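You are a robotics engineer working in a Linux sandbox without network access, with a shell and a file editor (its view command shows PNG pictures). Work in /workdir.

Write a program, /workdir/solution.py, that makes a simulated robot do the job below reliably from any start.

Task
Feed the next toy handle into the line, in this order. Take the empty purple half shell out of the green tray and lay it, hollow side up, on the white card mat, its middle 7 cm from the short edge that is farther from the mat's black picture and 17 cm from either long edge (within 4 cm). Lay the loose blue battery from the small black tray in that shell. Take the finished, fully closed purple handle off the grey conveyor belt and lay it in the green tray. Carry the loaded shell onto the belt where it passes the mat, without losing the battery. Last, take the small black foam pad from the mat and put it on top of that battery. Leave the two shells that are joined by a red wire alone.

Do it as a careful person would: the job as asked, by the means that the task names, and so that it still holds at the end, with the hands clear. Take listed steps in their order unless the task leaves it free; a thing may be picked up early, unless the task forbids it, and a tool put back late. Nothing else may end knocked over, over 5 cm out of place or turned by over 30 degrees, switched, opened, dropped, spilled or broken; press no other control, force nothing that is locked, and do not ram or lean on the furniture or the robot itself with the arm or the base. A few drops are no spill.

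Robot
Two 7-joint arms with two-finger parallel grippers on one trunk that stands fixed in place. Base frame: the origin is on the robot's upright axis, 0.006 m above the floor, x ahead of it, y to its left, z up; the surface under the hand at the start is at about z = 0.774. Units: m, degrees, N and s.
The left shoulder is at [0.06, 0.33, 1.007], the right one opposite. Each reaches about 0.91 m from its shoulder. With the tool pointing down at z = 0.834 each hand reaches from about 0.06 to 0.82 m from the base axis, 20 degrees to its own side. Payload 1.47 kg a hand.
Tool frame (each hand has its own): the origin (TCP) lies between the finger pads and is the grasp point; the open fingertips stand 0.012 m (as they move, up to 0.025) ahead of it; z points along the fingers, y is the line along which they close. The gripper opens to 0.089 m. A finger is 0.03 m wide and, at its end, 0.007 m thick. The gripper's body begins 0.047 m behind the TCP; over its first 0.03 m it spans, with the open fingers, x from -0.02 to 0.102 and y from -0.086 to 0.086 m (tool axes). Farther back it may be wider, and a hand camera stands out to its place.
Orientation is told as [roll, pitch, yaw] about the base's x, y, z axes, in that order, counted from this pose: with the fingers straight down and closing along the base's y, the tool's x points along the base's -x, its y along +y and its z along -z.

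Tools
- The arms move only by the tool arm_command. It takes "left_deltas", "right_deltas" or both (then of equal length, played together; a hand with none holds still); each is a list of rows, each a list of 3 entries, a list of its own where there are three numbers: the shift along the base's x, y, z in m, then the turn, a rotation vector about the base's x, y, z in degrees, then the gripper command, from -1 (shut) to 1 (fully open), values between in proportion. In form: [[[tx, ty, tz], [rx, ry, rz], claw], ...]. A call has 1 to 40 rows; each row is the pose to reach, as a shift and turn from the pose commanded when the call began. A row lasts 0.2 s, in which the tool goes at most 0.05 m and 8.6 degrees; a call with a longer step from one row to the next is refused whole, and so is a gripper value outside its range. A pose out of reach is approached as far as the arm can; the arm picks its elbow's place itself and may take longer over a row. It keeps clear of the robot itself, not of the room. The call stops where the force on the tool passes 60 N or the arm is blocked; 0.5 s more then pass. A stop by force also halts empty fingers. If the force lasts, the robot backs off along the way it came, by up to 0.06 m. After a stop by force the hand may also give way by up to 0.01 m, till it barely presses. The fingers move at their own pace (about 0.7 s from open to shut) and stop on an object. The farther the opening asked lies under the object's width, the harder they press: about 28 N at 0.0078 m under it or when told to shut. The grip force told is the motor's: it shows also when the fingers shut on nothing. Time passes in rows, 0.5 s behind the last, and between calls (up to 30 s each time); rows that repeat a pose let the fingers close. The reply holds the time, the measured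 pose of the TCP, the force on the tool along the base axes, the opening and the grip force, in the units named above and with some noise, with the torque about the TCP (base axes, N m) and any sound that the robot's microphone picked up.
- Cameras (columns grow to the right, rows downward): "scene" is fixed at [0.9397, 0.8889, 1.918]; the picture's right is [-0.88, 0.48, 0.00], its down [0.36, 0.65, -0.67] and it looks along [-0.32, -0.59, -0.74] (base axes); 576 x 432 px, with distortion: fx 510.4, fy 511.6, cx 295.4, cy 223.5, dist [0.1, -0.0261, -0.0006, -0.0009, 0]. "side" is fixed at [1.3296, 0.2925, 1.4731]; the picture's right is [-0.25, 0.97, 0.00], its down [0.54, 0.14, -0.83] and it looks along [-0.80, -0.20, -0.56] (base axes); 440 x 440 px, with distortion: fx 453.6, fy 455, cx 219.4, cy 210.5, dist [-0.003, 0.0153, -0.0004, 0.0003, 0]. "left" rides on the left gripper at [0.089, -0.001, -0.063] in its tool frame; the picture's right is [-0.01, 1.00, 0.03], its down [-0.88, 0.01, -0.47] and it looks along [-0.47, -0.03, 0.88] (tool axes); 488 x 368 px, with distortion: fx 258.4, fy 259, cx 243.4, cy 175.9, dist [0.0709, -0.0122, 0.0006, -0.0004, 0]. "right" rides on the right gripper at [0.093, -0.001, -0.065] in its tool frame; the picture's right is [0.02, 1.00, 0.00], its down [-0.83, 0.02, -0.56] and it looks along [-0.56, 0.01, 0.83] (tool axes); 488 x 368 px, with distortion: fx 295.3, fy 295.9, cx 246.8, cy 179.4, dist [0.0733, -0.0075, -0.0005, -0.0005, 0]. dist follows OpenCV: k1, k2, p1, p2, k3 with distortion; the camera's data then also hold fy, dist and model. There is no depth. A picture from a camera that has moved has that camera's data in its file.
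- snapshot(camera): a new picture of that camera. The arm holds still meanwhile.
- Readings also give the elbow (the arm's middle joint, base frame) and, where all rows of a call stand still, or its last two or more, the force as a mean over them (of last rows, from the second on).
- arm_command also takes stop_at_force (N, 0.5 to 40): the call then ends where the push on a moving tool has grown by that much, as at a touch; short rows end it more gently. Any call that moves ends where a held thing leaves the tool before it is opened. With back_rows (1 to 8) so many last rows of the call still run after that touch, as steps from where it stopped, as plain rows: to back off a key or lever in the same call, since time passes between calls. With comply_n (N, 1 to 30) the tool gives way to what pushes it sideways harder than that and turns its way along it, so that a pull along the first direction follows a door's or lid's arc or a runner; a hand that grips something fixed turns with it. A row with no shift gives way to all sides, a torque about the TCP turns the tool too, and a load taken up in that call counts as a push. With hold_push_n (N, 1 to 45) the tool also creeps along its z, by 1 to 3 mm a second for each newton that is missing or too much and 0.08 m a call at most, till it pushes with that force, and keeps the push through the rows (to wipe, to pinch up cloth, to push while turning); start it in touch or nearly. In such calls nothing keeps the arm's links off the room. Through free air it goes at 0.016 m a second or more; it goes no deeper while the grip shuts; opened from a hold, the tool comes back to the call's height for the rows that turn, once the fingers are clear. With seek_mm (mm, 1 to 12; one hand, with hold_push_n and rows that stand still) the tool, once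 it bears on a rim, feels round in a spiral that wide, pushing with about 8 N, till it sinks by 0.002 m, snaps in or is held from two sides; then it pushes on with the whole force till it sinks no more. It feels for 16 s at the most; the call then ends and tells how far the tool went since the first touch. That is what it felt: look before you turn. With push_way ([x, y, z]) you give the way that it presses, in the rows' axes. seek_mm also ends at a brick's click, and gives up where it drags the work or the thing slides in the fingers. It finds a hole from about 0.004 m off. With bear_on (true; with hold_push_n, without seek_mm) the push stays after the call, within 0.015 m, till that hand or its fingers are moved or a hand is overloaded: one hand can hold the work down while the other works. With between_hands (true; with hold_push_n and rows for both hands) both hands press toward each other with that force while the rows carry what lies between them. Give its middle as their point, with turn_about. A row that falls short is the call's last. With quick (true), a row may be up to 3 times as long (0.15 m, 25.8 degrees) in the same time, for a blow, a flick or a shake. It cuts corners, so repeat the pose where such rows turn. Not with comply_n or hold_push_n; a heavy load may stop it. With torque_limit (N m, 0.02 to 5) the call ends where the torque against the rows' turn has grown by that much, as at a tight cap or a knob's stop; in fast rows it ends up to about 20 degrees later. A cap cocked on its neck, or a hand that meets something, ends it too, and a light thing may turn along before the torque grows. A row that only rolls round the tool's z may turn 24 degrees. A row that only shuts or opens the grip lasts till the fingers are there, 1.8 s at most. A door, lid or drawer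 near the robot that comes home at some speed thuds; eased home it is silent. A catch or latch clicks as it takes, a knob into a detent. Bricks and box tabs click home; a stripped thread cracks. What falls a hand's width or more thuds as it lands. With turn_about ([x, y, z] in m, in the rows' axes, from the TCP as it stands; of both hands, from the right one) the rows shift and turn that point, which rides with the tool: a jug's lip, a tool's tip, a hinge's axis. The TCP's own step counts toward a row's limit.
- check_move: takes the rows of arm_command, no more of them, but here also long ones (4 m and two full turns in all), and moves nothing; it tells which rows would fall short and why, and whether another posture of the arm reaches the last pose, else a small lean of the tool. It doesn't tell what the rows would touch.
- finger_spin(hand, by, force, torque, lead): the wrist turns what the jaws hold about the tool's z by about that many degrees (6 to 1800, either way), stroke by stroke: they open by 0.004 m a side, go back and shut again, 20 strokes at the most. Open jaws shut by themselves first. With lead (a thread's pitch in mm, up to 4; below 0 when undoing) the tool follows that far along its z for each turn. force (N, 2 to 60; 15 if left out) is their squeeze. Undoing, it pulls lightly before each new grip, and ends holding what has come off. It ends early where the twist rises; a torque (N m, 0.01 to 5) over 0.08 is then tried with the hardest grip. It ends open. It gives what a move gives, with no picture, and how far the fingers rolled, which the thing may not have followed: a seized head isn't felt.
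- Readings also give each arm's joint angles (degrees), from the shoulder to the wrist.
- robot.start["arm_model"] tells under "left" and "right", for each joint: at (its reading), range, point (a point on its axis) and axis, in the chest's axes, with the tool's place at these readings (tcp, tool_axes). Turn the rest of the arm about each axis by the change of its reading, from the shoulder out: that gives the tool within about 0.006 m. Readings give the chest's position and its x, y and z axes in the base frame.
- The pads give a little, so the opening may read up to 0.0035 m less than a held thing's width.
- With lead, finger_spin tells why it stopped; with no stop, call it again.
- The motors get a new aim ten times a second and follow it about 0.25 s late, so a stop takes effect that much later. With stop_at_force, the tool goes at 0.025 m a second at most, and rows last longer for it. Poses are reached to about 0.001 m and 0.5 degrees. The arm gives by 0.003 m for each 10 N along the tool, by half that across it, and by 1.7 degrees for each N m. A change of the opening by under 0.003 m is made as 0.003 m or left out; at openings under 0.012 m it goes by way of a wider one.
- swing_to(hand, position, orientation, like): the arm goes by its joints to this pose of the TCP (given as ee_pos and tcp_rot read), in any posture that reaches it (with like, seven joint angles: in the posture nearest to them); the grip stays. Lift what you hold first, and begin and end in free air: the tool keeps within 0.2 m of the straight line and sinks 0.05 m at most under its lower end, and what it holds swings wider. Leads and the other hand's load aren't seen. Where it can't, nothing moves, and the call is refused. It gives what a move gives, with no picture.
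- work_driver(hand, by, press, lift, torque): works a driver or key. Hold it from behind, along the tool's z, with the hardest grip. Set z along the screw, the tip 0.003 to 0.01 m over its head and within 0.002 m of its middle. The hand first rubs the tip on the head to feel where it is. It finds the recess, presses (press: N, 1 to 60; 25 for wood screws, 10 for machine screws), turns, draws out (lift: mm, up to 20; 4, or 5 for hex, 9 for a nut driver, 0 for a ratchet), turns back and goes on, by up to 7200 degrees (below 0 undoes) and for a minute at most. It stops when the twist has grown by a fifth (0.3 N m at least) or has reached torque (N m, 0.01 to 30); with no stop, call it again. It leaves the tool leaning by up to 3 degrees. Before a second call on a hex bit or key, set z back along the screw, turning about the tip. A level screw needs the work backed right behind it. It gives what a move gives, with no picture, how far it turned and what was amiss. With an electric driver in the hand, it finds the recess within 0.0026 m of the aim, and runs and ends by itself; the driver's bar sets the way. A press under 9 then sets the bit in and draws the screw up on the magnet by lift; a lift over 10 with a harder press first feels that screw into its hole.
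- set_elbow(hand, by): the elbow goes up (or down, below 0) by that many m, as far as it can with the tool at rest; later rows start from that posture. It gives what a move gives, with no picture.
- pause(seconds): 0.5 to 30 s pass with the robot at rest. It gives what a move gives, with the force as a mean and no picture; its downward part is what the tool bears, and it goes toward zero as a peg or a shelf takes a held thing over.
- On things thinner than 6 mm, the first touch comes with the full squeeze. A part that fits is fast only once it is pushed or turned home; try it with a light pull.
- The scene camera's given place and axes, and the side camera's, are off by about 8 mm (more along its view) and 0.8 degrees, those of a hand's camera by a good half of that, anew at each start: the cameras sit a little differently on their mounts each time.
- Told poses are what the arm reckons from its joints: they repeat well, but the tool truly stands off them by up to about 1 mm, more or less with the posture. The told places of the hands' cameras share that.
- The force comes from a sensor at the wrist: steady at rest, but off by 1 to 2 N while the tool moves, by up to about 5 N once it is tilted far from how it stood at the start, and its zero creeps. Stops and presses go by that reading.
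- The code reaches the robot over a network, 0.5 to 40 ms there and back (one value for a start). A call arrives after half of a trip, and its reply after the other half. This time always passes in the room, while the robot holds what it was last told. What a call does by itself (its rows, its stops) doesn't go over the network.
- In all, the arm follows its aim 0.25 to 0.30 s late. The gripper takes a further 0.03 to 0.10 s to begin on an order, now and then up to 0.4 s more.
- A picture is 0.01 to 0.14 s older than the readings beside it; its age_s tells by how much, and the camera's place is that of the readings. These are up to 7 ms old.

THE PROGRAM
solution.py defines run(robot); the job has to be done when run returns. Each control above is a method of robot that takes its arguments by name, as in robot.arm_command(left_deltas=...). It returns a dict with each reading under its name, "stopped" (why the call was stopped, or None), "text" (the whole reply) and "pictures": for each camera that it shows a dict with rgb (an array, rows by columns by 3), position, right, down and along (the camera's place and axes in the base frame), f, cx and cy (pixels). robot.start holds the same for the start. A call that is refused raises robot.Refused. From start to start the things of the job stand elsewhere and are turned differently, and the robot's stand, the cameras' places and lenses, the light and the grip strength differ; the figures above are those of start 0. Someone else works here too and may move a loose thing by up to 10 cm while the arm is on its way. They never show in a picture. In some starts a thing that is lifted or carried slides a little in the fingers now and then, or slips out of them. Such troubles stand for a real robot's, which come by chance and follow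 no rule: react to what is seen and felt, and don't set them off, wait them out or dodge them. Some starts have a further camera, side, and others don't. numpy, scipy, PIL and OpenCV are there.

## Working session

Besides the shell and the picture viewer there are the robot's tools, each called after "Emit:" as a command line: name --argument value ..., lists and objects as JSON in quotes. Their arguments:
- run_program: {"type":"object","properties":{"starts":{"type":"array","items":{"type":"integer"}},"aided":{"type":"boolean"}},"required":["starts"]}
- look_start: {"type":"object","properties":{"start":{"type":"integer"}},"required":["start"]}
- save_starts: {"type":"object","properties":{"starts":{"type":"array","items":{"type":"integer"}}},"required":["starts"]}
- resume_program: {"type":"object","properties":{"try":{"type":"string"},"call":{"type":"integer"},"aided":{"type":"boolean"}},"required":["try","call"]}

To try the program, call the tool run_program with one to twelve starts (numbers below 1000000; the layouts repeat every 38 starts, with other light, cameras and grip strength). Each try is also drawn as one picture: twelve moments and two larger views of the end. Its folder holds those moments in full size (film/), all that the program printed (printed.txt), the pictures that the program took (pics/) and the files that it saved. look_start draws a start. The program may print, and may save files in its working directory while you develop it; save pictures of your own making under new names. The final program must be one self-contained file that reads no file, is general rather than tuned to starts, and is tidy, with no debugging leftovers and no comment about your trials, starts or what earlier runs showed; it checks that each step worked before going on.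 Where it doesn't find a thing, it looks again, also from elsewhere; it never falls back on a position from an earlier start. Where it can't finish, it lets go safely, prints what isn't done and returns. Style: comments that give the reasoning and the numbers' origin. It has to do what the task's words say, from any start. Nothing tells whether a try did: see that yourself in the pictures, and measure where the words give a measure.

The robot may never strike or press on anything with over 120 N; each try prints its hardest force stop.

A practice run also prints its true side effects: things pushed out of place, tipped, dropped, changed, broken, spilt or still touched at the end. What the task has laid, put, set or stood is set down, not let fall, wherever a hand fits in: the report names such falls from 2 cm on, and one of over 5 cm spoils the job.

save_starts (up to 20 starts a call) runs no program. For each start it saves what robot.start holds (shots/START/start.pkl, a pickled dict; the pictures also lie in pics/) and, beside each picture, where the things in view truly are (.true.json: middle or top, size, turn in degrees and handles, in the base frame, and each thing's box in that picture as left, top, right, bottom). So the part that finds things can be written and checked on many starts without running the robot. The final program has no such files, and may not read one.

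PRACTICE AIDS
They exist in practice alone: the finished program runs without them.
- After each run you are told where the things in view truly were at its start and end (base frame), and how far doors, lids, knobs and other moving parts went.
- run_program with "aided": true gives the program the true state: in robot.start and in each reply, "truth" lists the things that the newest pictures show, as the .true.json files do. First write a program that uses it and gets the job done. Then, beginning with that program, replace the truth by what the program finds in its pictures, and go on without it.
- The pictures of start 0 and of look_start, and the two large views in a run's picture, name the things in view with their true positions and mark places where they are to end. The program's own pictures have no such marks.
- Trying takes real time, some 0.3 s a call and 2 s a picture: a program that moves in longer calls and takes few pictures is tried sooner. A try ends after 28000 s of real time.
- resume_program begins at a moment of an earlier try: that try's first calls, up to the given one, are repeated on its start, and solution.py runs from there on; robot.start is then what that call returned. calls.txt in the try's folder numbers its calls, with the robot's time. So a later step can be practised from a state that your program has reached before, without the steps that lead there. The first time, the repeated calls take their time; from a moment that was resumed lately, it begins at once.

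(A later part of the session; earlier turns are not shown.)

```bash
cd /workdir; wc -l dev/p*.py; cat dev/p1.py
```

```text
  316 dev/p1.py
  159 dev/p2.py
  525 dev/p3.py
   23 dev/padaid.py
 1023 total
"""Feed the next toy handle into the line.

Every step is the same loop: see where things are, move one of them, see whether it lies as asked,
and if not go round again. So a thing that was moved or has slipped needs no code of its own.

Things are found by colour and shape: a plan view of a picture is searched for the footprint, then
the outline of a simple solid model is fitted to the picture's edges. The program knows the sizes
of the parts and of the robot; all places and heights come from the cameras and from touch.

Units: m, degrees, N. A pose is a 4 x 4 matrix in the base frame.
"""
from itertools import product

import cv2
import numpy as np
from scipy.spatial.transform import Rotation

# --------------------------------------------------------------------------------------- geometry

UP = np.array([0.0, 0.0, 1.0])


def frame(at=(0, 0, 0), yaw=0, pitch=0, roll=0):
    pose = np.eye(4)
    pose[:3, :3] = Rotation.from_euler("ZYX", [yaw, pitch, roll], degrees=True).as_matrix()
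    pose[:3, 3] = at
    return pose


def angles(pose):
    """Yaw, pitch and roll, as frame() takes them."""
    return Rotation.from_matrix(pose[:3, :3]).as_euler("ZYX", degrees=True)


def yaw_of(pose):
    return np.degrees(np.arctan2(pose[1, 0], pose[0, 0]))


def origin(pose):
    return pose[:3, 3]


def out_of(pose, points):
    """Points given in the pose's own frame, told in the base frame."""
    return np.asarray(points) @ pose[:3, :3].T + origin(pose)


def into(pose, points):
    """Points given in the base frame, told in the pose's own frame."""
    return (np.asarray(points) - origin(pose)) @ pose[:3, :3]


def shifted(pose, by):
    pose = pose.copy()
    pose[:3, 3] += by
    return pose


def apart(a, b):
    """Level distance between two poses."""
    return np.linalg.norm((origin(a) - origin(b))[:2])


def wrap(angle, period=360):
    return (angle + period / 2) % period - period / 2


def box(xs, ys, zs):
    return np.array(list(product(xs, ys, zs)), float)


def lathe(profile, first=0, last=360):
    """Points of a body turned about x, from (x, radius) pairs; 180 to 360 is its lower half."""
    turns = np.radians(np.arange(first, last + 1, 15))
    return np.array([(x, r * np.cos(a), r * np.sin(a)) for x, r in profile for a in turns])


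# ---------------------------------------------------------------------------------------- colours
# Each gives, for every pixel of a view, a value over 0 where it has that colour; +-1 is sure.
# They use log ratios to the green channel, which the exposure hardly changes. Typical ratios
# (blue, red): purple plastic (0.65, 0), battery sleeve (0.6, -0.7), green tray (-1.5, -0.4),
# bench (-0.25, -0.35), belt (0.1, -0.1), mat (0, 0). The borders lie about half way between.

def purple(view):
    """Includes blue, so that a battery is no hole in the shell that it lies in."""
    return (view.blue - 0.32) / 0.2


def blue(view):
    return np.minimum((view.blue - 0.2) / 0.2, (-0.3 - view.red) / 0.2)


def green(view):
    return (-0.65 - view.blue) / 0.3


def white(view):
    return (view.light + 0.3) / 0.2


def black(view):
    """Dark and without a hue."""
    return np.minimum((-0.5 - view.light) / 0.3, (0.22 - np.hypot(view.blue, view.red)) / 0.12)


def dark(view):
    return (-0.7 - view.light) / 0.5


# ----------------------------------------------------------------------------------------- things

class Thing:
    """A solid model (convex pieces; x along its length, z up) and where it was last seen."""

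    def __init__(self, name, pieces, colour, rest=0.0, period=180, pitch=0.0):
        self.name, self.pieces, self.colour = name, pieces, colour
        self.rest = rest        # height of its origin over what it lies on
        self.period = period    # turn after which it looks the same
        self.pitch = pitch      # how it slopes when it lies on level ground
        self.length, self.width, self.height = np.ptp(np.vstack(pieces), axis=0)
        self.walls = None       # of a tray: points on the inside of its walls
        self.pose = None

    def solid(self, pose=None):
        return [out_of(self.pose if pose is None else pose, piece) for piece in self.pieces]


# Shell and handle share one profile, 175 mm long: tapering body, collar and neck (at +x).
BODY = [(-0.0875, 0.010), (-0.082, 0.013), (0.045, 0.0187)]
COLLAR = [(0.045, 0.017), (0.0575, 0.017)]
NECK = [(0.0575, 0.0127), (0.0875, 0.0127)]
TAPER = -2.5    # pitch at which they lie on the tapering body
BAY = 0.0117    # middle of the battery bay along the shell


def shell_model():
    # The neck is made of strips because one looks through its open end.
    neck = [lathe(NECK, first, first + 45) for first in range(180, 360, 45)]
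    return Thing("shell", [lathe(BODY, 180), lathe(COLLAR, 180)] + neck, purple, 0.0168, 360, TAPER)


def handle_model():
    return Thing("handle", [lathe(BODY), lathe(COLLAR), lathe(NECK)], purple, 0.0168, 360, TAPER)


def battery_model():
    # An AA cell, 14 x 50 mm. Only the upper part of the sleeve is modelled, as strips, so that
    # the outline runs where the blue meets the bare end cap.
    end = [(0.0238, 0.007), (0.025, 0.0058), (0.025, 0.0046)]
    sleeve = end + [(-x, r) for x, r in end]
    return Thing("battery", [lathe(sleeve, a, a + 30) for a in range(-30, 210, 30)], blue, 0.007)


def pad_model():
    return Thing("pad", [box((-0.0175, 0.0175), (-0.007, 0.007), (-0.005, 0.005))], black, 0.005)


def tray_model(name, floor, rim, height, colour):
    """floor and rim are inner half lengths and half widths; the rim is 3 mm wide."""
    floor, rim = np.r_[floor, -height], np.r_[rim, 0]
    corners = [box((-x, x), (-y, y), (z,)) for x, y, z in (floor, rim + (0.003, 0.003, 0))]
    tray = Thing(name, [np.vstack(corners)], colour, height)
    side = np.linspace(-1, 1, 40)
    ring = np.vstack([box(side, (-1, 1), (1,)), box((-1, 1), side, (1,))])
    tray.walls = np.vstack([ring * corner for corner in np.linspace(floor, rim, 5)])
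    return tray


def mat_model():
    """The white part of the 0.52 x 0.34 mat: four strips round the black picture (at +x)."""
    strips = [((-0.26, 0.031), (-0.17, 0.17)), ((0.237, 0.26), (-0.17, 0.17)),
              ((-0.26, 0.26), (-0.17, -0.068)), ((-0.26, 0.26), (0.068, 0.17))]
    return Thing("mat", [box(xs, ys, (0,)) for xs, ys in strips], white, 0.0, 360)


# ----------------------------------------------------------------------------------------- seeing

class View:
    """One picture, freed of lens distortion and colour cast, with its camera's pose."""

    def __init__(self, picture, mount_error=np.eye(4), cast=1.0):
        rgb = np.asarray(picture["rgb"], np.float32)
        self.focal = np.array([picture["f"], picture.get("fy", picture["f"])])
        self.centre = np.array([picture["cx"], picture["cy"]])
        lens = np.vstack([np.c_[np.diag(self.focal), self.centre], UP])
        source = cv2.initUndistortRectifyMap(lens, np.array(picture.get("dist", np.zeros(5))),
                                             None, lens, rgb.shape[1::-1], cv2.CV_32FC1)
        self.hidden = (cv2.remap(np.ones(rgb.shape[:2]), *source, cv2.INTER_LINEAR) < 0.99)
        rgb = cv2.remap(rgb, *source, cv2.INTER_LINEAR, borderMode=cv2.BORDER_REPLICATE)
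        self.rgb = (cv2.GaussianBlur(rgb, (0, 0), 0.6) / cast).astype(np.float32)
        logs = np.log(self.rgb + 12)    # the 12 keeps the grain of dark pixels from being a hue
        self.red, self.blue = logs[..., 0] - logs[..., 1], logs[..., 2] - logs[..., 1]
        self.light = logs.mean(axis=2) - np.float32(np.percentile(logs.mean(axis=2), 93))
        axes = np.transpose([picture["right"], picture["down"], picture["along"]])
        told = frame(picture["position"], *Rotation.from_matrix(axes).as_euler("ZYX", degrees=True))
        self.pose = told @ mount_error

    def project(self, points):
        seen = into(self.pose, points)
        return seen[..., :2] / np.maximum(seen[..., 2:], 0.005) * self.focal + self.centre

    def cover(self, solid, grow=0):
        """Mask of the pixels that a solid covers."""
        mask = np.zeros(self.hidden.shape, np.uint8)
        for piece in solid:
            corners = np.round(self.project(piece) * 16).astype(np.int32)
            cv2.fillConvexPoly(mask, cv2.convexHull(corners), 1, shift=4)
        return cv2.dilate(mask, np.ones((2 * grow + 1, 2 * grow + 1), np.uint8)) > 0

    def plan(self, values, middle, cell, cells):
        """Pixel values laid out on the level plane through middle; 0 where it isn't seen."""
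        steps = np.arange(-cells, cells + 1) * cell
        points = middle + np.stack(np.meshgrid(steps, steps, [0.0]), axis=-1)[:, :, 0]
        return sample(values * ~self.hidden, self.project(points))

    def outline(self, solid):
        """Points every 2.5 px along the visible outline of a solid, and its outward normals."""
        points, normals = [], []
        for piece in solid:
            ring = piece[cv2.convexHull(self.project(piece).astype(np.float32),
                                        returnPoints=False)[:, 0]]
            ahead = np.roll(ring, -1, axis=0)
            sides = self.project(ahead) - self.project(ring)
            lengths = np.linalg.norm(sides, axis=1) + 1e-9
            marks = np.r_[0, np.cumsum(np.minimum(lengths, 600))]
            part, side = np.modf(np.interp(np.arange(0, marks[-1], 2.5), marks, range(len(marks))))
            side = side.astype(int) % len(ring)
            points.append(ring[side] + part[:, None] * (ahead - ring)[side])
            normals.append((sides[:, ::-1] * (1, -1) / lengths[:, None])[side])
        points, normals = np.vstack(points), np.vstack(normals)
        pixels = self.project(points)[None]
        free = sample(~(self.hidden | self.cover(solid)), pixels + 2.5 * normals)[0] > 0.99
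        free &= sample(~self.hidden, pixels - 2.5 * normals)[0] > 0.99
        return points[free], normals[free]

    def edges(self, colour, points, normals, span):
        """For each outline point the sharpest edge within span px along its normal at which the
        colour ends, and how sure that is (0 to 1)."""
        steps = np.arange(-span - 3, span + 3.1, 0.5)
        lines = self.project(points)[:, None] + steps[:, None] * normals[:, None]
        rgb, inside = sample(self.rgb, lines), sample(np.clip(colour(self), -1, 1), lines)
        seen = sample(~self.hidden, lines) > 0.99
        sharp = np.linalg.norm(rgb[:, 7:-3] - rgb[:, 3:-7], axis=2)
        sure = np.clip(inside[:, :-10] - inside[:, 10:], 0, 1) * (seen[:, :-10] & seen[:, 10:])
        rows, best = np.arange(len(points)), np.argmax((sharp * sure)[:, 1:-1], axis=1) + 1
        before, peak, after = (sharp[rows, best + k] for k in (-1, 0, 1))
        vertex = np.clip((after - before) / np.maximum(4 * peak - 2 * before - 2 * after, 1e-6), -1, 1)
        return lines[rows, best + 5] + 0.5 * vertex[:, None] * normals, sure[rows, best]


def sample(image, pixels):
    return cv2.remap(image.astype(np.float32), np.clip(pixels, -9, 9999).astype(np.float32), None,
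                     cv2.INTER_LINEAR)


def fit(thing, pose, views, leeway, spans=(12, 6, 3, 2)):
    """Fit the thing's outline to the edges in the views, looking for them within ever smaller
    spans (px). leeway tells how far each of x, y, z, yaw, pitch and roll may well be off the given
    pose; a seventh unknown takes up the blur that makes every outline a little wide or narrow.
    Returns the pose and the share of the visible outline that lies on an edge."""
    def posed(step):
        change = step[:6] * leeway
        return pose @ frame(change[:3], *change[3:])

    def misses(step):
        return np.concatenate([((view.project(out_of(posed(step), own)) - edge) * normals).sum(1)
                               for view, own, normals, edge, _ in marks]) + 0.4 * step[6]

    step = np.zeros(7)
    for span in spans:
        marks = []
        for view in views:
            points, normals = view.outline(thing.solid(posed(step)))
            if len(points) >= 8:
                marks.append((view, into(posed(step), points), normals,
                              *view.edges(thing.colour, points, normals, span)))
        if not marks:
            return pose, 0.0
        sure = np.concatenate([mark[-1] for mark in marks])
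        for _ in range(4):
            # Gauss-Newton with Cauchy weights. Neighbouring points err alike, so all of them
            # together count as 40 measurements, each good to a quarter of the span.
            miss = misses(step)
            slopes = np.array([misses(step + 0.01 * unit) - miss for unit in np.eye(7)]) / 0.01
            weighted = slopes * sure / (1 + (3 * miss / span) ** 2) * 40 / len(miss) / (span / 4) ** 2
            step -= np.linalg.solve(weighted @ slopes.T + np.eye(7), weighted @ miss + step)
    return posed(step), np.mean((np.abs(misses(step)) < 1.8) & (sure > 0.4))


def search(thing, view, middle, radius):
    """Where the thing's footprint best matches its colour on the level plane within radius of
    middle. Returns up to three (match, pose), best first: 1 is a footprint full of that colour
    with none of it around, 0 a plain area."""
    cell = min(thing.width / 10, 0.008)
    border = max(2, round(0.2 * thing.width / cell))
    half = int(np.hypot(thing.length, thing.width) / 2 / cell) + border + 2
    cells = int(radius / cell)
    plan = view.plan(np.clip(thing.colour(view) + 1, 0, 2) / 2, middle, cell, cells + half)
    best, best_yaw = np.zeros((2, 2 * cells + 1, 2 * cells + 1), np.float32)
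    for yaw in range(0, thing.period, 5):
        foot = np.zeros((2 * half + 1, 2 * half + 1), np.uint8)
        for piece in thing.solid(frame(yaw=yaw)):
            corners = np.round((piece[:, :2] / cell + half) * 16).astype(np.int32)
            cv2.fillConvexPoly(foot, cv2.convexHull(corners), 1, shift=4)
        around = (cv2.distanceTransform(1 - foot, cv2.DIST_L2, 3) <= border) & (foot == 0)
        stamp = foot / foot.sum() - around / around.sum()
        match = cv2.matchTemplate(plan, stamp.astype(np.float32), cv2.TM_CCORR)
        best_yaw[match > best] = yaw
        best = np.maximum(best, match)
    found = []
    for _ in range(3):
        _, match, _, (column, row) = cv2.minMaxLoc(best)
        at = middle + (column - cells, row - cells, 0) * np.array(cell)
        found.append((match, frame(at, best_yaw[row, column])))
        cv2.circle(best, (column, row), int(thing.length / 2 / cell), 0, -1)
    return found
```

```bash
cd /workdir; cat dev/p2.py
```

```text
# ------------------------------------------------------------------------------------------ hands
# A hand's pose has its origin at the TCP, x toward the hand camera, y along the closing line and
# z back along the fingers. So frame(at, yaw) is a hand that points straight down.

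OPEN = 0.089
TOUCH = 3       # N; over the 1 to 2 N by which the reading is off while the tool moves
HOUSING = [box((-0.020, 0.102), (-0.086, 0.086), (0.047, 0.077)),
           box((-0.045, 0.115), (-0.075, 0.075), (0.077, 0.120)),
           box((-0.055, 0.055), (-0.055, 0.055), (0.120, 0.250))]


class Mishap(Exception):
    """Something went otherwise than planned; the step starts over with a fresh look."""


def fingertip(width):
    """How far the fingertips stand ahead of the TCP. The fingers swing on 55 mm links, which
    gives the stated 0.012 when open and 0.025 when nearly shut."""
    return np.sqrt(0.055 ** 2 - (width / 2 - 0.009) ** 2) - 0.030


def fingers(width):
    """Both fingers as boxes: pad plates, their backings, the knuckles."""
    tip, face = -fingertip(width), width / 2
    pieces = [box((-0.015, 0.015), (face, face + 0.0073), (tip + 0.001, tip + 0.040)),
              box((-0.0074, 0.0074), (face, face + 0.014), (tip + 0.011, tip + 0.045)),
              box((-0.018, 0.018), (face, face + 0.023), (tip + 0.039, tip + 0.070)),
              box((-0.018, 0.018), (face, face + 0.033), (tip + 0.050, tip + 0.070))]
    return [piece * (1, side, 1) for piece in pieces for side in (-1, 1)]


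def tips_at(at, yaw, lean, width):
    """Hand pose with the middle of the pads over at and the fingers' lowest corner at its height.
    A lean raises the camera and draws the wrist back, which lengthens the reach."""
    slant = 0.015 * np.sin(np.radians(lean))    # the pads are 30 mm square
    return frame(at, yaw) @ frame((slant, 0, abs(slant)), 0, -lean) @ frame(fingertip(width) * UP)


def room(pose, width, points):
    """Distance from the gripper, with the space between its jaws, to the nearest of the points."""
    own, parts = into(pose, points), fingers(width)
    pieces = [np.vstack(pair) for pair in zip(parts[::2], parts[1::2])] + HOUSING
    return min(np.maximum(piece.min(0) - own, own - piece.max(0)).max(axis=1).min()
               for piece in pieces)


class Hand:
    def __init__(self, robot, name):
        side = 1 if name == "left" else -1
        self.robot, self.name = robot, name
        self.shoulder = np.array([0.06, 0.33 * side, 1.007])
        self.home = frame(self.shoulder + (0.22, 0.32 * side, 0.04))    # out of the other's way
        self.note(robot.start)
        self.aim, self.opening = self.pose, self.width
        # The last joint tells which way round the wrist is wound; the arms are mirror images.
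        self.heading = self.unwound(self.pose, side * robot.start[name + "_joint angles"][6])
        self.mount_error, self.cast = np.eye(4), 1.0
        self.load = None    # the thing held
        self.sits = None    # its pose in the hand's frame
        self.shunned = []   # poses that the arm turned out not to get to
        self.mount = np.linalg.inv(self.pose) @ self.see().pose

    def note(self, reply):
        roll, pitch, yaw = reply[self.name + "_tcp_rot"]
        self.pose = frame(reply[self.name + "_ee_pos"], yaw, pitch, roll) @ frame(yaw=180)
        self.width = reply[self.name + "_width"]
        self.squeeze = reply[self.name + "_finger_force"]

    def holds(self):
        """Empty fingers either meet, or rest at the opening asked without any force."""
        return self.width > 0.005 and self.width > self.opening - 0.001 and self.squeeze > 0.6

    def wrist(self, pose):
        return out_of(pose, 0.247 * UP) - self.shoulder

    def unwound(self, pose, twist=0):
        """The pose's yaw, give or take full turns, nearest to that twist against the arm."""
        x, y, _ = self.wrist(pose)
        straight = np.degrees(np.arctan2(y, x)) + twist
        return straight + wrap(yaw_of(pose) - straight)

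    def reaches(self, pose):
        """From the arm's link lengths: the wrist's pivot is 0.247 behind the TCP and 0.076 beside
        the tool's axis, and can be 0.16 to 0.64 from the shoulder. Margins are kept to that, to
        the first joint's axis, and to the end of the last joint, where the elbow would swing."""
        wrist = self.wrist(pose)
        x, y, z = wrist @ pose[:3, :3]
        stretch = np.hypot(np.hypot(x, y) - 0.076, z)
        return (0.19 < stretch < 0.627 and np.hypot(*wrist[:2]) > 0.19 and wrist[0] > 0.12
                and origin(pose)[0] > 0.2 and abs(np.degrees(np.arctan2(y, x))) < 130
                and all(np.linalg.norm(wrist - self.wrist(bad)) > 0.02 for bad in self.shunned))

    def send(self, poses, **options):
        claw = min(2 * self.opening / OPEN - 1, 1.0)
        rows = [[(origin(pose) - origin(self.aim)).tolist(),
                 Rotation.from_matrix(pose[:3, :3] @ self.aim[:3, :3].T)
                 .as_rotvec(degrees=True).tolist(), claw] for pose in poses]
        # The last row is repeated because the arm follows its aim late.
        reply = self.robot.arm_command(**{self.name + "_deltas": rows + rows[-1:]}, **options)
        self.note(reply)
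        arrived = (not reply["stopped"]
                   and np.linalg.norm(origin(self.pose) - origin(poses[-1])) < 0.005)
        self.aim = poses[-1] if arrived else self.pose
        self.heading += wrap(yaw_of(self.aim) - self.heading)
        if self.load and not self.holds():
            lost, self.load = self.load, None
            lost.pose = self.pose
            raise Mishap(f"the {lost.name} slipped out of the fingers")
        return arrived

    def move(self, goal, speed=0.2, touch=None):
        """Go straight to the goal. With touch, stop at that force; tells whether it got there."""
        options = {"stop_at_force": touch} if touch else {}
        first = np.r_[origin(self.aim), self.heading, angles(self.aim)[1:]]
        way = np.r_[origin(goal), self.unwound(goal), angles(goal)[1:]] - first
        # A row lasts 0.2 s and may turn 8.6 degrees; 20 rows keep a call under half a turn.
        count = int(max(np.linalg.norm(way[:3]) / (0.2 * speed), np.abs(way[3:]).sum() / 8)) + 1
        rows = [frame(row[:3], *row[3:]) for row in np.linspace(first, first + way, count + 1)[1:]]
        arrived = all(self.send(rows[k:k + 20], **options) for k in range(0, count, 20))
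        if not arrived and not touch:
            self.shunned.append(goal)
            raise Mishap(f"the {self.name} arm was held up")
        return arrived

    def rise(self, by, speed=0.1):
        self.move(shifted(self.aim, by * UP), speed)

    def grip(self, opening):
        if abs(opening - self.opening) > 0.001:
            self.opening = opening
            self.send([self.aim])

    def see(self):
        picture = self.robot.snapshot(camera=self.name)["pictures"][self.name]
        view = View(picture, self.mount_error, self.cast)
        view.hidden |= view.cover([out_of(self.pose, piece) for piece in fingers(self.width)], 3)
        if self.load:
            # A load may slide along the pads; every picture tells where it sits now.
            pose, share = fit(self.load, self.pose @ self.sits, [view],
                              np.array([0.004, 0.0003, 0.0003, 0.3, 1, 0.1]), (24, 12, 6, 3, 2))
            if share > 0.6 and self.load.name == "battery":
                self.sits = np.linalg.inv(self.pose) @ pose
            view.hidden |= view.cover([np.vstack(self.load.solid(self.pose @ self.sits))], 8)
        return view

    def calibrate(self):
        """The camera's told place is some 4 mm and 0.5 degrees off, too much for the battery bay.
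        Over the white mat, the outline of the hand's own fingertips shows by how much, and the
        mat itself shows the colour cast. Tells whether the outline was found."""
        view = View(self.robot.snapshot(camera=self.name)["pictures"][self.name])
        ends = [np.minimum(piece, (1, 1, 0.025 - fingertip(self.width)))
                for piece in fingers(self.width)[:4]]
        tips = Thing("fingertips", [into(view.pose, out_of(self.pose, end)) for end in ends], dark)
        seen, share = fit(tips, view.pose, [view], np.repeat([0.004, 0.45], 3), (28, 16, 8, 4, 2, 2))
        paper = np.median(view.rgb[view.light > -0.15], axis=0)
        self.mount_error, self.cast = np.linalg.inv(seen) @ view.pose, paper / paper.mean()
        return share > 0.55
```

```bash
cd /workdir; cat dev/p3.py
```

```text
# -------------------------------------------------------------------------------------------- job

SHELL_SPOT = (-0.26 + 0.07, 0, 0)   # in the mat's frame: 7 cm from the edge away from the picture
MAT_EDGE = 0.17                     # from the mat's middle line to a long edge
TRAVEL = 0.11   # TCP over the bench: tips and load then clear the tray wall and the wire rest
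HOVER = 0.045   # over a grasp, where the camera sees all of the thing between the fingers
TRIES = 7


class Grip:
    """How a thing is taken: openings to come down, hold and let go with, and the hand poses to
    choose from, best first, in a level frame on the ground under the thing."""

    def __init__(self, width, wide, hold, loose, shifts=(0,), leans=(0, 12, -10, 20, 30), skews=(0,),
                 height=0.0027):
        self.width, self.wide, self.hold, self.loose = width, wide, hold, loose
        choices = sorted(product(shifts, leans, skews, (0, 180)),
                         key=lambda c: 1.2 * shifts.index(c[0]) + leans.index(c[1]) + abs(c[2]) / 5)
        # The tips stop 2.7 mm over the ground: clear of it, yet under the battery's widest line.
        # Skewed jaws swing the thing into line as they close, so it is then held without skew.
        self.poses = [[tips_at((shift, 0, height), flip + turn, lean, width) for turn in (skew, 0)]
                      for shift, lean, skew, flip in choices]


class Job:
    def __init__(self, robot):
        self.robot = robot
        self.hands = [Hand(robot, "left"), Hand(robot, "right")]     # the one at work comes first
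        self.level = self.belt_level = 0.774    # as told, until they are measured
        self.mat, self.pad = mat_model(), pad_model()
        self.shell, self.handle, self.battery = shell_model(), handle_model(), battery_model()
        self.tray = tray_model("green tray", (0.117, 0.077), (0.123, 0.083), 0.043, green)
        self.dish = tray_model("black tray", (0.055, 0.0235), (0.0605, 0.029), 0.016, black)
        self.wired = np.zeros((0, 3))   # points of the two shells that are to be left alone
        self.belt_spot = None
        self.grips = {
            self.shell: Grip(0.036, 0.052, 0, 0.046, (0.005, -0.015, 0.025)),
            # 21 mm just fits into the black tray; 17 mm frees the cell inside the shell's rim.
            self.battery: Grip(0.014, 0.021, 0, 0.017),
            self.handle: Grip(0.035, 0.070, 0, 0.050, (0, -0.02, -0.04),
                              (0, 15, -10, 25, 35, 43, 50), (0, -15, 15, -30, 30)),
            # The foam is only squeezed by a quarter, so that it doesn't spring off when freed.
            self.pad: Grip(0.014, 0.040, 0.011, 0.026)}

    # ---- where things are

    def ground(self, pose):
        """The level frame on the ground under a pose."""
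        on_belt = self.mat.pose is not None and self.beyond_mat(pose) > 0
        return frame((*origin(pose)[:2], self.belt_level if on_belt else self.level), yaw_of(pose))

    def belt_frame(self):
        """At the middle of the mat's far long edge, with x out onto the belt that passes there."""
        side = -np.sign(into(self.mat.pose, (0, 0, self.level))[1])
        return self.mat.pose @ frame((0, side * MAT_EDGE, 0), side * 90)

    def beyond_mat(self, pose):
        return into(self.belt_frame(), origin(pose))[0]

    def inside(self, tray, pose):
        if tray.pose is None:
            return False
        x, y, _ = np.abs(into(tray.pose, origin(pose)))
        return x < tray.length / 2 and y < tray.width / 2

    def others(self, thing):
        """Points of the purple things that must not be taken for this thing, nor touched."""
        points = [self.wired]
        for other in (self.shell, self.handle):
            if other.pose is not None and thing.colour is purple and other is not thing:
                points.append(out_of(other.pose, box(np.linspace(-0.085, 0.085, 18),
                                                     (-0.015, 0, 0.015), (0, 0.015))))
        return np.vstack(points)

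    def may_be(self, thing, pose):
        """Whether something that looks like the thing can be it, going by where it is."""
        spine = out_of(pose, box(np.linspace(-0.4, 0.4, 9) * thing.length, (0,), (0,)))
        gaps = np.linalg.norm((spine[:, None] - self.others(thing))[..., :2], axis=2)
        if thing.colour in (purple, blue) and np.mean((gaps < 0.007).any(axis=1)) > 0.4:
            return False
        return thing is not self.handle or thing.pose is not None or self.beyond_mat(pose) > 0

    def obstacles(self, thing):
        """Points that the gripper must stay clear of while it handles the thing."""
        # Each arm's foot is a column 0.14 thick; its shoulder stands out farther.
        column = lathe([(z, 0.07 if z < 0.19 else 0.11) for z in np.arange(0, 0.3, 0.03)])[:, ::-1]
        feet = [column + (*hand.shoulder[:2], self.level) for hand in self.hands]
        walls = [out_of(tray.pose, tray.walls) for tray in (self.tray, self.dish) if tray.pose is not None]
        return np.vstack([self.others(thing)] + feet + walls)

    # ---- getting about

    def clear(self, hand):
        """Straight up to the height at which the hand can travel."""
        missing = self.level + TRAVEL - origin(hand.aim)[2]
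        if missing > 0.005:
            hand.rise(missing)

    def park(self, hand):
        if apart(hand.aim, hand.home) > 0.01:
            self.clear(hand)
            # Up and in first, so that the way out passes well over the control box.
            hand.move(frame((hand.shoulder[0] + 0.36, (origin(hand.aim)[1] + hand.shoulder[1]) / 2,
                             origin(hand.home)[2])))
            hand.move(hand.home)

    def use(self, hand):
        if hand is not self.hands[0]:
            self.park(self.hands[0])
            self.hands.reverse()

    def go(self, hand, goal, speed=0.2):
        """Up, across and down to a pose in free air; a short way is gone straight."""
        self.use(hand)
        if apart(hand.aim, goal) > 0.02 or abs(hand.unwound(goal) - hand.heading) > 15:
            self.clear(hand)
            over = self.level + TRAVEL - origin(goal)[2]
            if over > 0.005:
                hand.move(shifted(goal, over * UP), speed)
        hand.move(goal, speed)

    # ---- looking

    def look(self, at, distance, turn=0):
        """A hand camera's view of the ground at a pose, if it can be along the pose's x (plus
        turn). None if no hand gets there."""
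        spot = origin(self.ground(at))
        choices = []
        for rank, hand in enumerate(self.hands[:1] if self.hands[0].load else self.hands):
            for yaw, lean in product(range(0, 360, 15), (0, 15, 30, 45)):
                pose = frame((0, 0, 0), yaw_of(at) + turn + yaw, -lean)
                # The spot goes a little over the picture's middle, away from the fingers.
                pose = shifted(pose, spot - out_of(pose @ hand.mount, (0, -0.1 * distance, distance)))
                if hand.reaches(pose):
                    effort = (40 * rank + abs(wrap(yaw, 180)) + lean / 2
                              + abs(hand.unwound(pose) - hand.heading) / 20)
                    choices.append((effort, hand, pose))
        if not choices:
            return None
        _, hand, pose = min(choices, key=lambda choice: choice[0])
        self.go(hand, pose)
        if not hand.load:
            hand.grip(OPEN)
        return hand.see()

    def fixed_views(self):
        for name in ("scene", "side"):
            if name in self.robot.start["pictures"]:
                yield View(self.robot.snapshot(camera=name)["pictures"][name])

    def wide_views(self, near, radius):
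        """Ever more views of an area."""
        if radius > 0.45:   # more than a hand camera takes in
            yield from self.fixed_views()
        for x, y in ((0, 0), (0, -0.2), (0, 0.2), (0.2, 0), (-0.15, 0)):
            view = self.look(frame(origin(near) + (x, y, 0)), 0.4)
            if view:
                yield view
        if not self.hands[0].load:
            self.park(self.hands[0])
        yield from self.fixed_views()

    def guesses(self, thing, view, near, radius):
        """Poses within the radius at which the thing may lie, best first."""
        middle = out_of(self.ground(near), thing.rest * UP)
        found = search(thing, view, middle, radius)
        if thing.pose is not None:  # of two alike, the one nearer to where it was
            found.sort(key=lambda one: 3 * apart(one[1], near) - one[0])
        poses = [self.ground(pose) @ frame(thing.rest * UP, 0, thing.pitch)
                 for match, pose in found if match > 0.28]
        return [pose for pose in poses if self.may_be(thing, pose)]

    def spot(self, thing, view, near, radius):
        """Look for the thing in one view and note its pose. Tells whether it is there."""
        lying = np.array([0.01, 0.01, 0.0003, 10, 0.2, 0.5])
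        askew = np.array([0.01, 0.01, 0.006, 10, 4, 4])     # propped on something, or level unknown
        for guess in self.guesses(thing, view, near, radius):
            pose, share = fit(thing, guess, [view], lying)
            if share < 0.7:
                pose, share = fit(thing, guess, [view], askew, (20, 12, 6, 3, 2))
            if share > 0.55:
                thing.pose = pose
                return True
        return False

    def still_there(self, thing, view):
        """Whether a closer view shows the thing where it was; if so, its pose is refined."""
        pose, share = fit(thing, thing.pose, [view], np.array([0.0004, 0.002, 0.0003, 2, 0.2, 0.5]), (8, 4, 3))
        if share > 0.5:
            thing.pose = pose
        return share > 0.5

    def find(self, thing, near=None, radius=0.35):
        """Look for the thing where it was, then ever more widely round there (or round near, the
        first time). Returns a close view of it."""
        def places():
            if thing.pose is not None:
                yield middle
            for wide in self.wide_views(middle, radius):
                yield from self.guesses(thing, wide, middle, radius)

        middle = near if thing.pose is None else thing.pose
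        for place in places():
            for _ in range(3):
                view = self.look(place, 0.19 + thing.length / 2, 90 * (thing is self.mat))
                if not view or not self.spot(thing, view, place, 0.13):
                    break
                if apart(thing.pose, place) < 0.06:
                    return view
                place = thing.pose
        raise Mishap(f"the {thing.name} is nowhere to be seen")

    def feel_level(self, hand, spot, lean=0):
        """Height of the ground at a free spot, by touching it with shut fingers."""
        tips = spot @ tips_at((0, 0, 0), 0, lean, 0)
        self.go(hand, shifted(tips, 0.025 * UP))
        hand.grip(0)
        if hand.move(shifted(tips, -0.02 * UP), 0.012, TOUCH):
            raise Mishap("no ground was felt where it was seen")
        level = (origin(spot) + origin(hand.pose) - origin(tips))[2]
        hand.rise(0.02)
        return level

    # ---- taking and laying down

    def plan(self, thing, start, goals, grip=None):
        """The best hand, grasp (as taken, as held) and goal for bringing the thing from the
        ground frame start to one of the ground frames goals; None if there is none."""
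        def possible(hand, pose, opening):
            return (hand.reaches(pose) and hand.reaches(shifted(pose, (TRAVEL - 0.025) * UP))
                    and room(pose, opening, obstacles) > 0.002)

        grip, obstacles = grip or self.grips[thing], self.obstacles(thing)
        for (taken, held), hand in product(grip.poses, self.hands):
            if possible(hand, start @ taken, grip.wide):
                for goal in goals:
                    if possible(hand, goal @ held, grip.loose):
                        return hand, taken, held, goal
        return None

    def both_ways(self, goals, thing):
        """Each goal either way round, the smaller turn first."""
        return [pose for goal in goals
                for pose in sorted((goal, goal @ frame(yaw=180)),
                                   key=lambda way: abs(wrap(yaw_of(way) - yaw_of(thing.pose))))]

    def hover(self, thing, hand, taken):
        """Go just over the grasp and see that the thing is still there; returns the grasp,
        brought up to date."""
        self.go(hand, shifted(self.ground(thing.pose) @ taken, HOVER * UP))
        hand.grip(OPEN)
        if not self.still_there(thing, hand.see()):
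            raise Mishap(f"the {thing.name} was moved")
        return self.ground(thing.pose) @ taken

    def take(self, thing, hand, taken, held):
        grip, grasp = self.grips[thing], self.hover(thing, hand, taken)
        hand.grip(grip.wide)
        hand.move(shifted(grasp, 0.9 * HOVER * UP))
        hand.move(grasp, 0.025, TOUCH)
        if origin(hand.pose)[2] > origin(grasp)[2] + 0.3 * thing.rest:
            raise Mishap(f"the fingers didn't get down beside the {thing.name}")
        hand.grip(grip.hold)
        if not hand.holds() or (grip.hold == 0 and abs(hand.width / grip.width - 1) > 0.16):
            hand.grip(grip.wide)
            raise Mishap(f"the fingers didn't close on the {thing.name}")
        hand.load, hand.sits = thing, np.linalg.inv(held) @ frame(thing.rest * UP, 0, thing.pitch)

    def let_go(self, hand):
        thing, hand.load = hand.load, None
        hand.grip(self.grips[thing].loose)
        hand.rise(0.03, 0.04)

    def lay(self, hand, held, goal):
        """Lower the load at the goal until it is felt to bear, and let go."""
        thing, pose = hand.load, goal @ held
        self.go(hand, shifted(pose, 0.02 * UP), 0.15)
        hand.move(shifted(pose, -0.007 * UP), 0.012, TOUCH)
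        thing.pose = goal
        self.let_go(hand)

    def bring(self, thing, goals):
        """Take the thing toward one of the goals; returns hand, grasp as held and goal with the
        thing still in the hand. Where no one grasp does for both ends, the goal is a free place
        on the way, from which the next round goes on."""
        start, goals = self.ground(thing.pose), self.both_ways(goals, thing)
        plan = self.plan(thing, start, goals)
        if not plan:
            belt = self.belt_frame()
            along = into(belt, origin(goals[0]))[1]
            stops = [self.ground(belt @ frame((0.12, along + shift, 0), yaw))
                     for shift in (0.15, 0.05, 0.25) for yaw in (0, 20, -20, 40, 60)]
            plan = self.plan(thing, start, [stop for stop in self.both_ways(stops, thing)
                                            if self.plan(thing, stop, goals)])
        if not plan:
            raise Mishap(f"no hand can get at the {thing.name}")
        hand, taken, held, goal = plan
        self.take(thing, hand, taken, held)
        return hand, held, goal

    def draw_shell_in(self):
        """No finger fits between the shell and the tray's wall, so the shell is first slid toward
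        the tray's middle. If merely pushed it rolls, so its free wall is pinched, 4 mm deep. The
        fingers lean, so that only a corner dips in between the two ribs of the battery bay."""
        start = self.ground(self.shell.pose)
        grip = Grip(0.002, 0.010, 0, 0.010, (0,), (15, -15, 20, 25, 30), height=0.0133)
        off = into(start, origin(self.tray.pose))[1]
        wall = frame((BAY, 0.0164 * np.sign(off), 0))
        ways = [frame((0, part * off, 0)) for part in (0.9, 0.7, 0.5)]
        plan = self.plan(self.shell, start @ wall, [start @ wall @ way for way in ways], grip)
        if not plan:
            raise Mishap("no hand can get at the shell")
        hand, taken, _, goal = plan
        pose = self.hover(self.shell, hand, wall @ taken)
        hand.grip(grip.wide)
        hand.move(shifted(pose, 0.012 * UP), 0.025, TOUCH)
        hand.move(pose, 0.01, TOUCH)
        if origin(hand.pose)[2] > origin(pose)[2] + 0.002:
            raise Mishap("the fingers didn't get into the shell")
        hand.grip(grip.hold)
        hand.move(shifted(hand.aim, origin(goal) - origin(start @ wall) + 0.001 * UP), 0.025, 2 * TOUCH)
        self.shell.pose = goal @ np.linalg.inv(wall)
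        hand.grip(grip.loose)
        hand.rise(0.03, 0.04)

    def draw_battery_in(self):
        """The black tray's floor is hardly wider than the opened fingers, so the battery is first
        brought onto its middle line: under the shut fingertips, which grip better than the floor."""
        start = self.ground(self.battery.pose)
        along = np.clip(into(self.dish.pose, origin(start))[0], -0.02, 0.02)
        middle = self.ground(self.dish.pose @ frame((along, 0, 0)))
        plan = self.plan(self.battery, start, self.both_ways([middle], self.battery)[:1],
                         Grip(0, 0, 0, 0, leans=(0,), height=self.battery.width + 0.006))
        if not plan:
            raise Mishap("no hand can get at the battery")
        hand, taken, _, goal = plan
        pose = self.hover(self.battery, hand, taken)
        hand.grip(0)
        if not hand.move(pose, 0.025, TOUCH) or hand.move(shifted(pose, -0.01 * UP), 0.006, TOUCH):
            raise Mishap("the fingertips didn't come to rest on the battery")
        # 0.7 mm deeper than the touch presses with about 3 N.
        goal = shifted(goal @ taken, (origin(hand.aim) - origin(pose) - 0.0007) * UP)
        hand.rise(-0.0007)
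        hand.move(goal, 0.01, 2 * TOUCH)
        self.battery.pose = middle
        hand.rise(0.02, 0.04)

    # ---- the steps; each looks, and either finds its work done (True) or does something about it

    def survey(self):
        """Find the mat and the green tray, measure the bench's height, calibrate the cameras."""
        for hand in self.hands:
            self.park(hand)
        bench = frame((0.5, 0, 0))  # with the radius below, all that the hands reach
        self.find(self.mat, bench, 0.6)
        spot = frame(out_of(self.mat.pose, SHELL_SPOT), yaw_of(self.belt_frame()))
        levels = []
        for hand in list(self.hands):
            self.go(hand, shifted(spot, 0.07 * UP))
            hand.grip(0.04)
            if not hand.calibrate():
                raise Mishap(f"the {hand.name} camera doesn't see its fingers")
            levels.append(self.feel_level(hand, spot))
            spot[2, 3] = self.level = self.belt_level = np.mean(levels)
            if len(levels) == 1:
                self.note_wired(self.find(self.mat))
        self.find(self.tray, bench, 0.6)
        return True

    def note_wired(self, view):
        """Whatever is purple on the mat before the work begins is the wired pair."""
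        grid = out_of(self.mat.pose, box(np.arange(-0.26, 0.26, 0.004), np.arange(-0.17, 0.17, 0.004),
                                         (0.015,))).reshape(130, -1, 3)
        mask = (sample(purple(view), view.project(grid)) > 0).astype(np.uint8)
        # Opening the mask takes out the thin blue lines of the picture.
        points = grid[cv2.morphologyEx(mask, cv2.MORPH_OPEN, np.ones((3, 3), np.uint8)) > 0]
        self.wired = np.vstack([points, points + 0.01 * UP])

    def shell_to_mat(self):
        view = self.find(self.shell, self.tray.pose, 0.2)
        if apart(self.shell.pose, self.tray.pose) < 0.15:
            self.spot(self.tray, view, self.tray.pose, 0.12)
        spot = self.ground(self.mat.pose @ frame(SHELL_SPOT, 90))
        if apart(self.shell.pose, spot) < 0.02:
            return True
        goals = [spot @ frame(yaw=yaw) for yaw in (0, 15, -15)]
        if self.inside(self.tray, self.shell.pose) and not self.plan(
                self.shell, self.ground(self.shell.pose), self.both_ways(goals, self.shell)):
            self.draw_shell_in()
        else:
            self.lay(*self.bring(self.shell, goals))
        return False

    def bay(self):
        """Where the battery's middle is when it lies in the cradle, 8 mm under the rim."""
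        return self.shell.pose @ frame((BAY, 0, -0.008))

    def loaded(self):
        """Look at the shell; tells whether the battery lies in its bay."""
        view = self.find(self.shell)
        pose, share = fit(self.battery, self.bay(), [view], np.array([0.004, 0.002, 0.0003, 3, 0.3, 0.1]))
        if share > 0.6 and apart(pose, self.bay()) < 0.005:
            self.battery.pose = pose
            return True
        return False

    def battery_to_shell(self):
        if self.battery.pose is not None and not self.inside(self.dish, self.battery.pose) and self.loaded():
            return True
        between = frame((origin(self.shell.pose) + origin(self.tray.pose)) / 2)
        view = self.find(self.battery, between, 0.4)
        self.spot(self.dish, view, self.battery.pose, 0.06)
        # The fingers don't fit into the cradle: they stop just over its ribs, at the height of
        # the rim, and the battery settles the last centimetre.
        seat = frame((BAY, 0, 0.0138))
        goals = [self.ground(self.shell.pose) @ seat]
        if self.inside(self.dish, self.battery.pose) and not self.plan(
                self.battery, self.ground(self.battery.pose), self.both_ways(goals, self.battery)):
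            self.draw_battery_in()
        else:
            self.place_on(self.shell, seat, *self.bring(self.battery, goals))
        return False

    def place_on(self, base, seat, hand, held, goal):
        """Put the load at seat, a frame over the ground under base, to within a millimetre: from
        just over it, one picture shows both base and how the load sits in the fingers."""
        thing = hand.load
        for _ in range(4):
            self.go(hand, shifted(goal @ held, 0.04 * UP), 0.15)
            there = self.still_there(base, hand.see())
            if not there:
                self.find(base)
            ways = [self.ground(base.pose) @ seat @ frame(yaw=yaw) for yaw in (0, 180)]
            ways = [way for way in ways if hand.reaches(way @ held)] or ways
            goal = min(ways, key=lambda way: abs(wrap(yaw_of(way) - yaw_of(goal))))
            if there:
                break
        pose = goal @ frame((-origin(held @ hand.sits)[0], 0, 0)) @ held
        hand.move(shifted(pose, 0.01 * UP), 0.08)
        hand.move(pose, 0.01, TOUCH)
        thing.pose = goal
        self.let_go(hand)

    def handle_to_tray(self):
        view = self.find(self.handle, self.belt_frame() @ frame((0.15, 0, 0)), 0.46)
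        if apart(self.handle.pose, self.tray.pose) < 0.2:
            self.spot(self.tray, view, self.tray.pose, 0.12)
        if all(self.inside(self.tray, self.handle.pose @ frame((x, 0, 0))) for x in (-0.09, 0.09)):
            return True
        goals = [self.ground(self.tray.pose @ frame((x, 0, 0), yaw))
                 for x in (0, 0.015, -0.015) for yaw in (0, 14, -14, 28, -28)]
        self.lay(*self.bring(self.handle, goals))
        return False

    def shell_to_belt(self):
        if self.belt_spot is None:
            self.choose_belt_spot()
        if not self.battery_to_shell():
            return False
        if apart(self.shell.pose, self.belt_spot) < 0.015:
            return True
        self.lay(*self.bring(self.shell, [self.belt_spot]))
        return False

    def choose_belt_spot(self):
        """A place in front of the mat, as near to the belt's middle (15 cm out) as lets the pad be
        brought there, too: along the belt, or else across it, where a leaning hand gets farther."""
        belt = self.belt_frame()
        spots = [self.ground(belt @ frame((out, along, 0), yaw))
                 for yaw, least in ((90, 0.1), (-90, 0.1), (0, 0.13))
                 for out in np.arange(0.16, least - 0.005, -0.01) for along in (-0.05, 0, 0.05)]
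        plan = self.plan(self.pad, self.ground(self.mat.pose @ frame((0.1, 0, 0))), spots)
        if not plan:
            raise Mishap("no hand reaches the belt")
        hand, _, held, spot = plan
        spot = shifted(spot, -0.01 * belt[:3, 0])   # some reach to spare
        self.belt_level = self.feel_level(hand, spot @ frame(yaw=yaw_of(held)), -angles(held)[1])
        self.belt_spot = self.ground(spot)

    def pad_to_battery(self):
        if self.pad.pose is not None:
            self.find(self.shell)
            return True
        self.find(self.pad, self.mat.pose, 0.3)
        seat = frame((BAY, 0, 0.0168))
        hand, held, goal = self.bring(self.pad, [self.ground(self.shell.pose) @ seat])
        self.place_on(self.shell, seat, hand, held, goal)
        return False

    def recover(self):
        """Put whatever is still held back where it was, and get the hand clear."""
        hand = self.hands[0]
        try:
            if hand.load:
                thing = hand.load
                self.lay(hand, frame(thing.rest * UP, 0, thing.pitch) @ np.linalg.inv(hand.sits), self.ground(thing.pose))
            self.clear(hand)
        except (Mishap, self.robot.Refused) as trouble:
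            print("While getting clear:", trouble)

    def complete(self, step):
        for _ in range(TRIES):
            try:
                if step():
                    return True
            except (Mishap, self.robot.Refused) as trouble:
                print("Trying again:", trouble)
                self.recover()
        return False


def run(robot):
    job = Job(robot)
    steps = [("find the mat and the green tray", job.survey),
             ("lay the empty shell on the mat", job.shell_to_mat),
             ("lay the battery in the shell", job.battery_to_shell),
             ("lay the finished handle in the green tray", job.handle_to_tray),
             ("carry the loaded shell onto the belt", job.shell_to_belt),
             ("put the foam pad on the battery", job.pad_to_battery)]
    while steps and job.complete(steps[0][1]):
        steps.pop(0)
    job.complete(lambda: job.park(job.hands[0]) or True)
    print("Not done: " + "; ".join(words for words, _ in steps) if steps else "All steps are done.")
```

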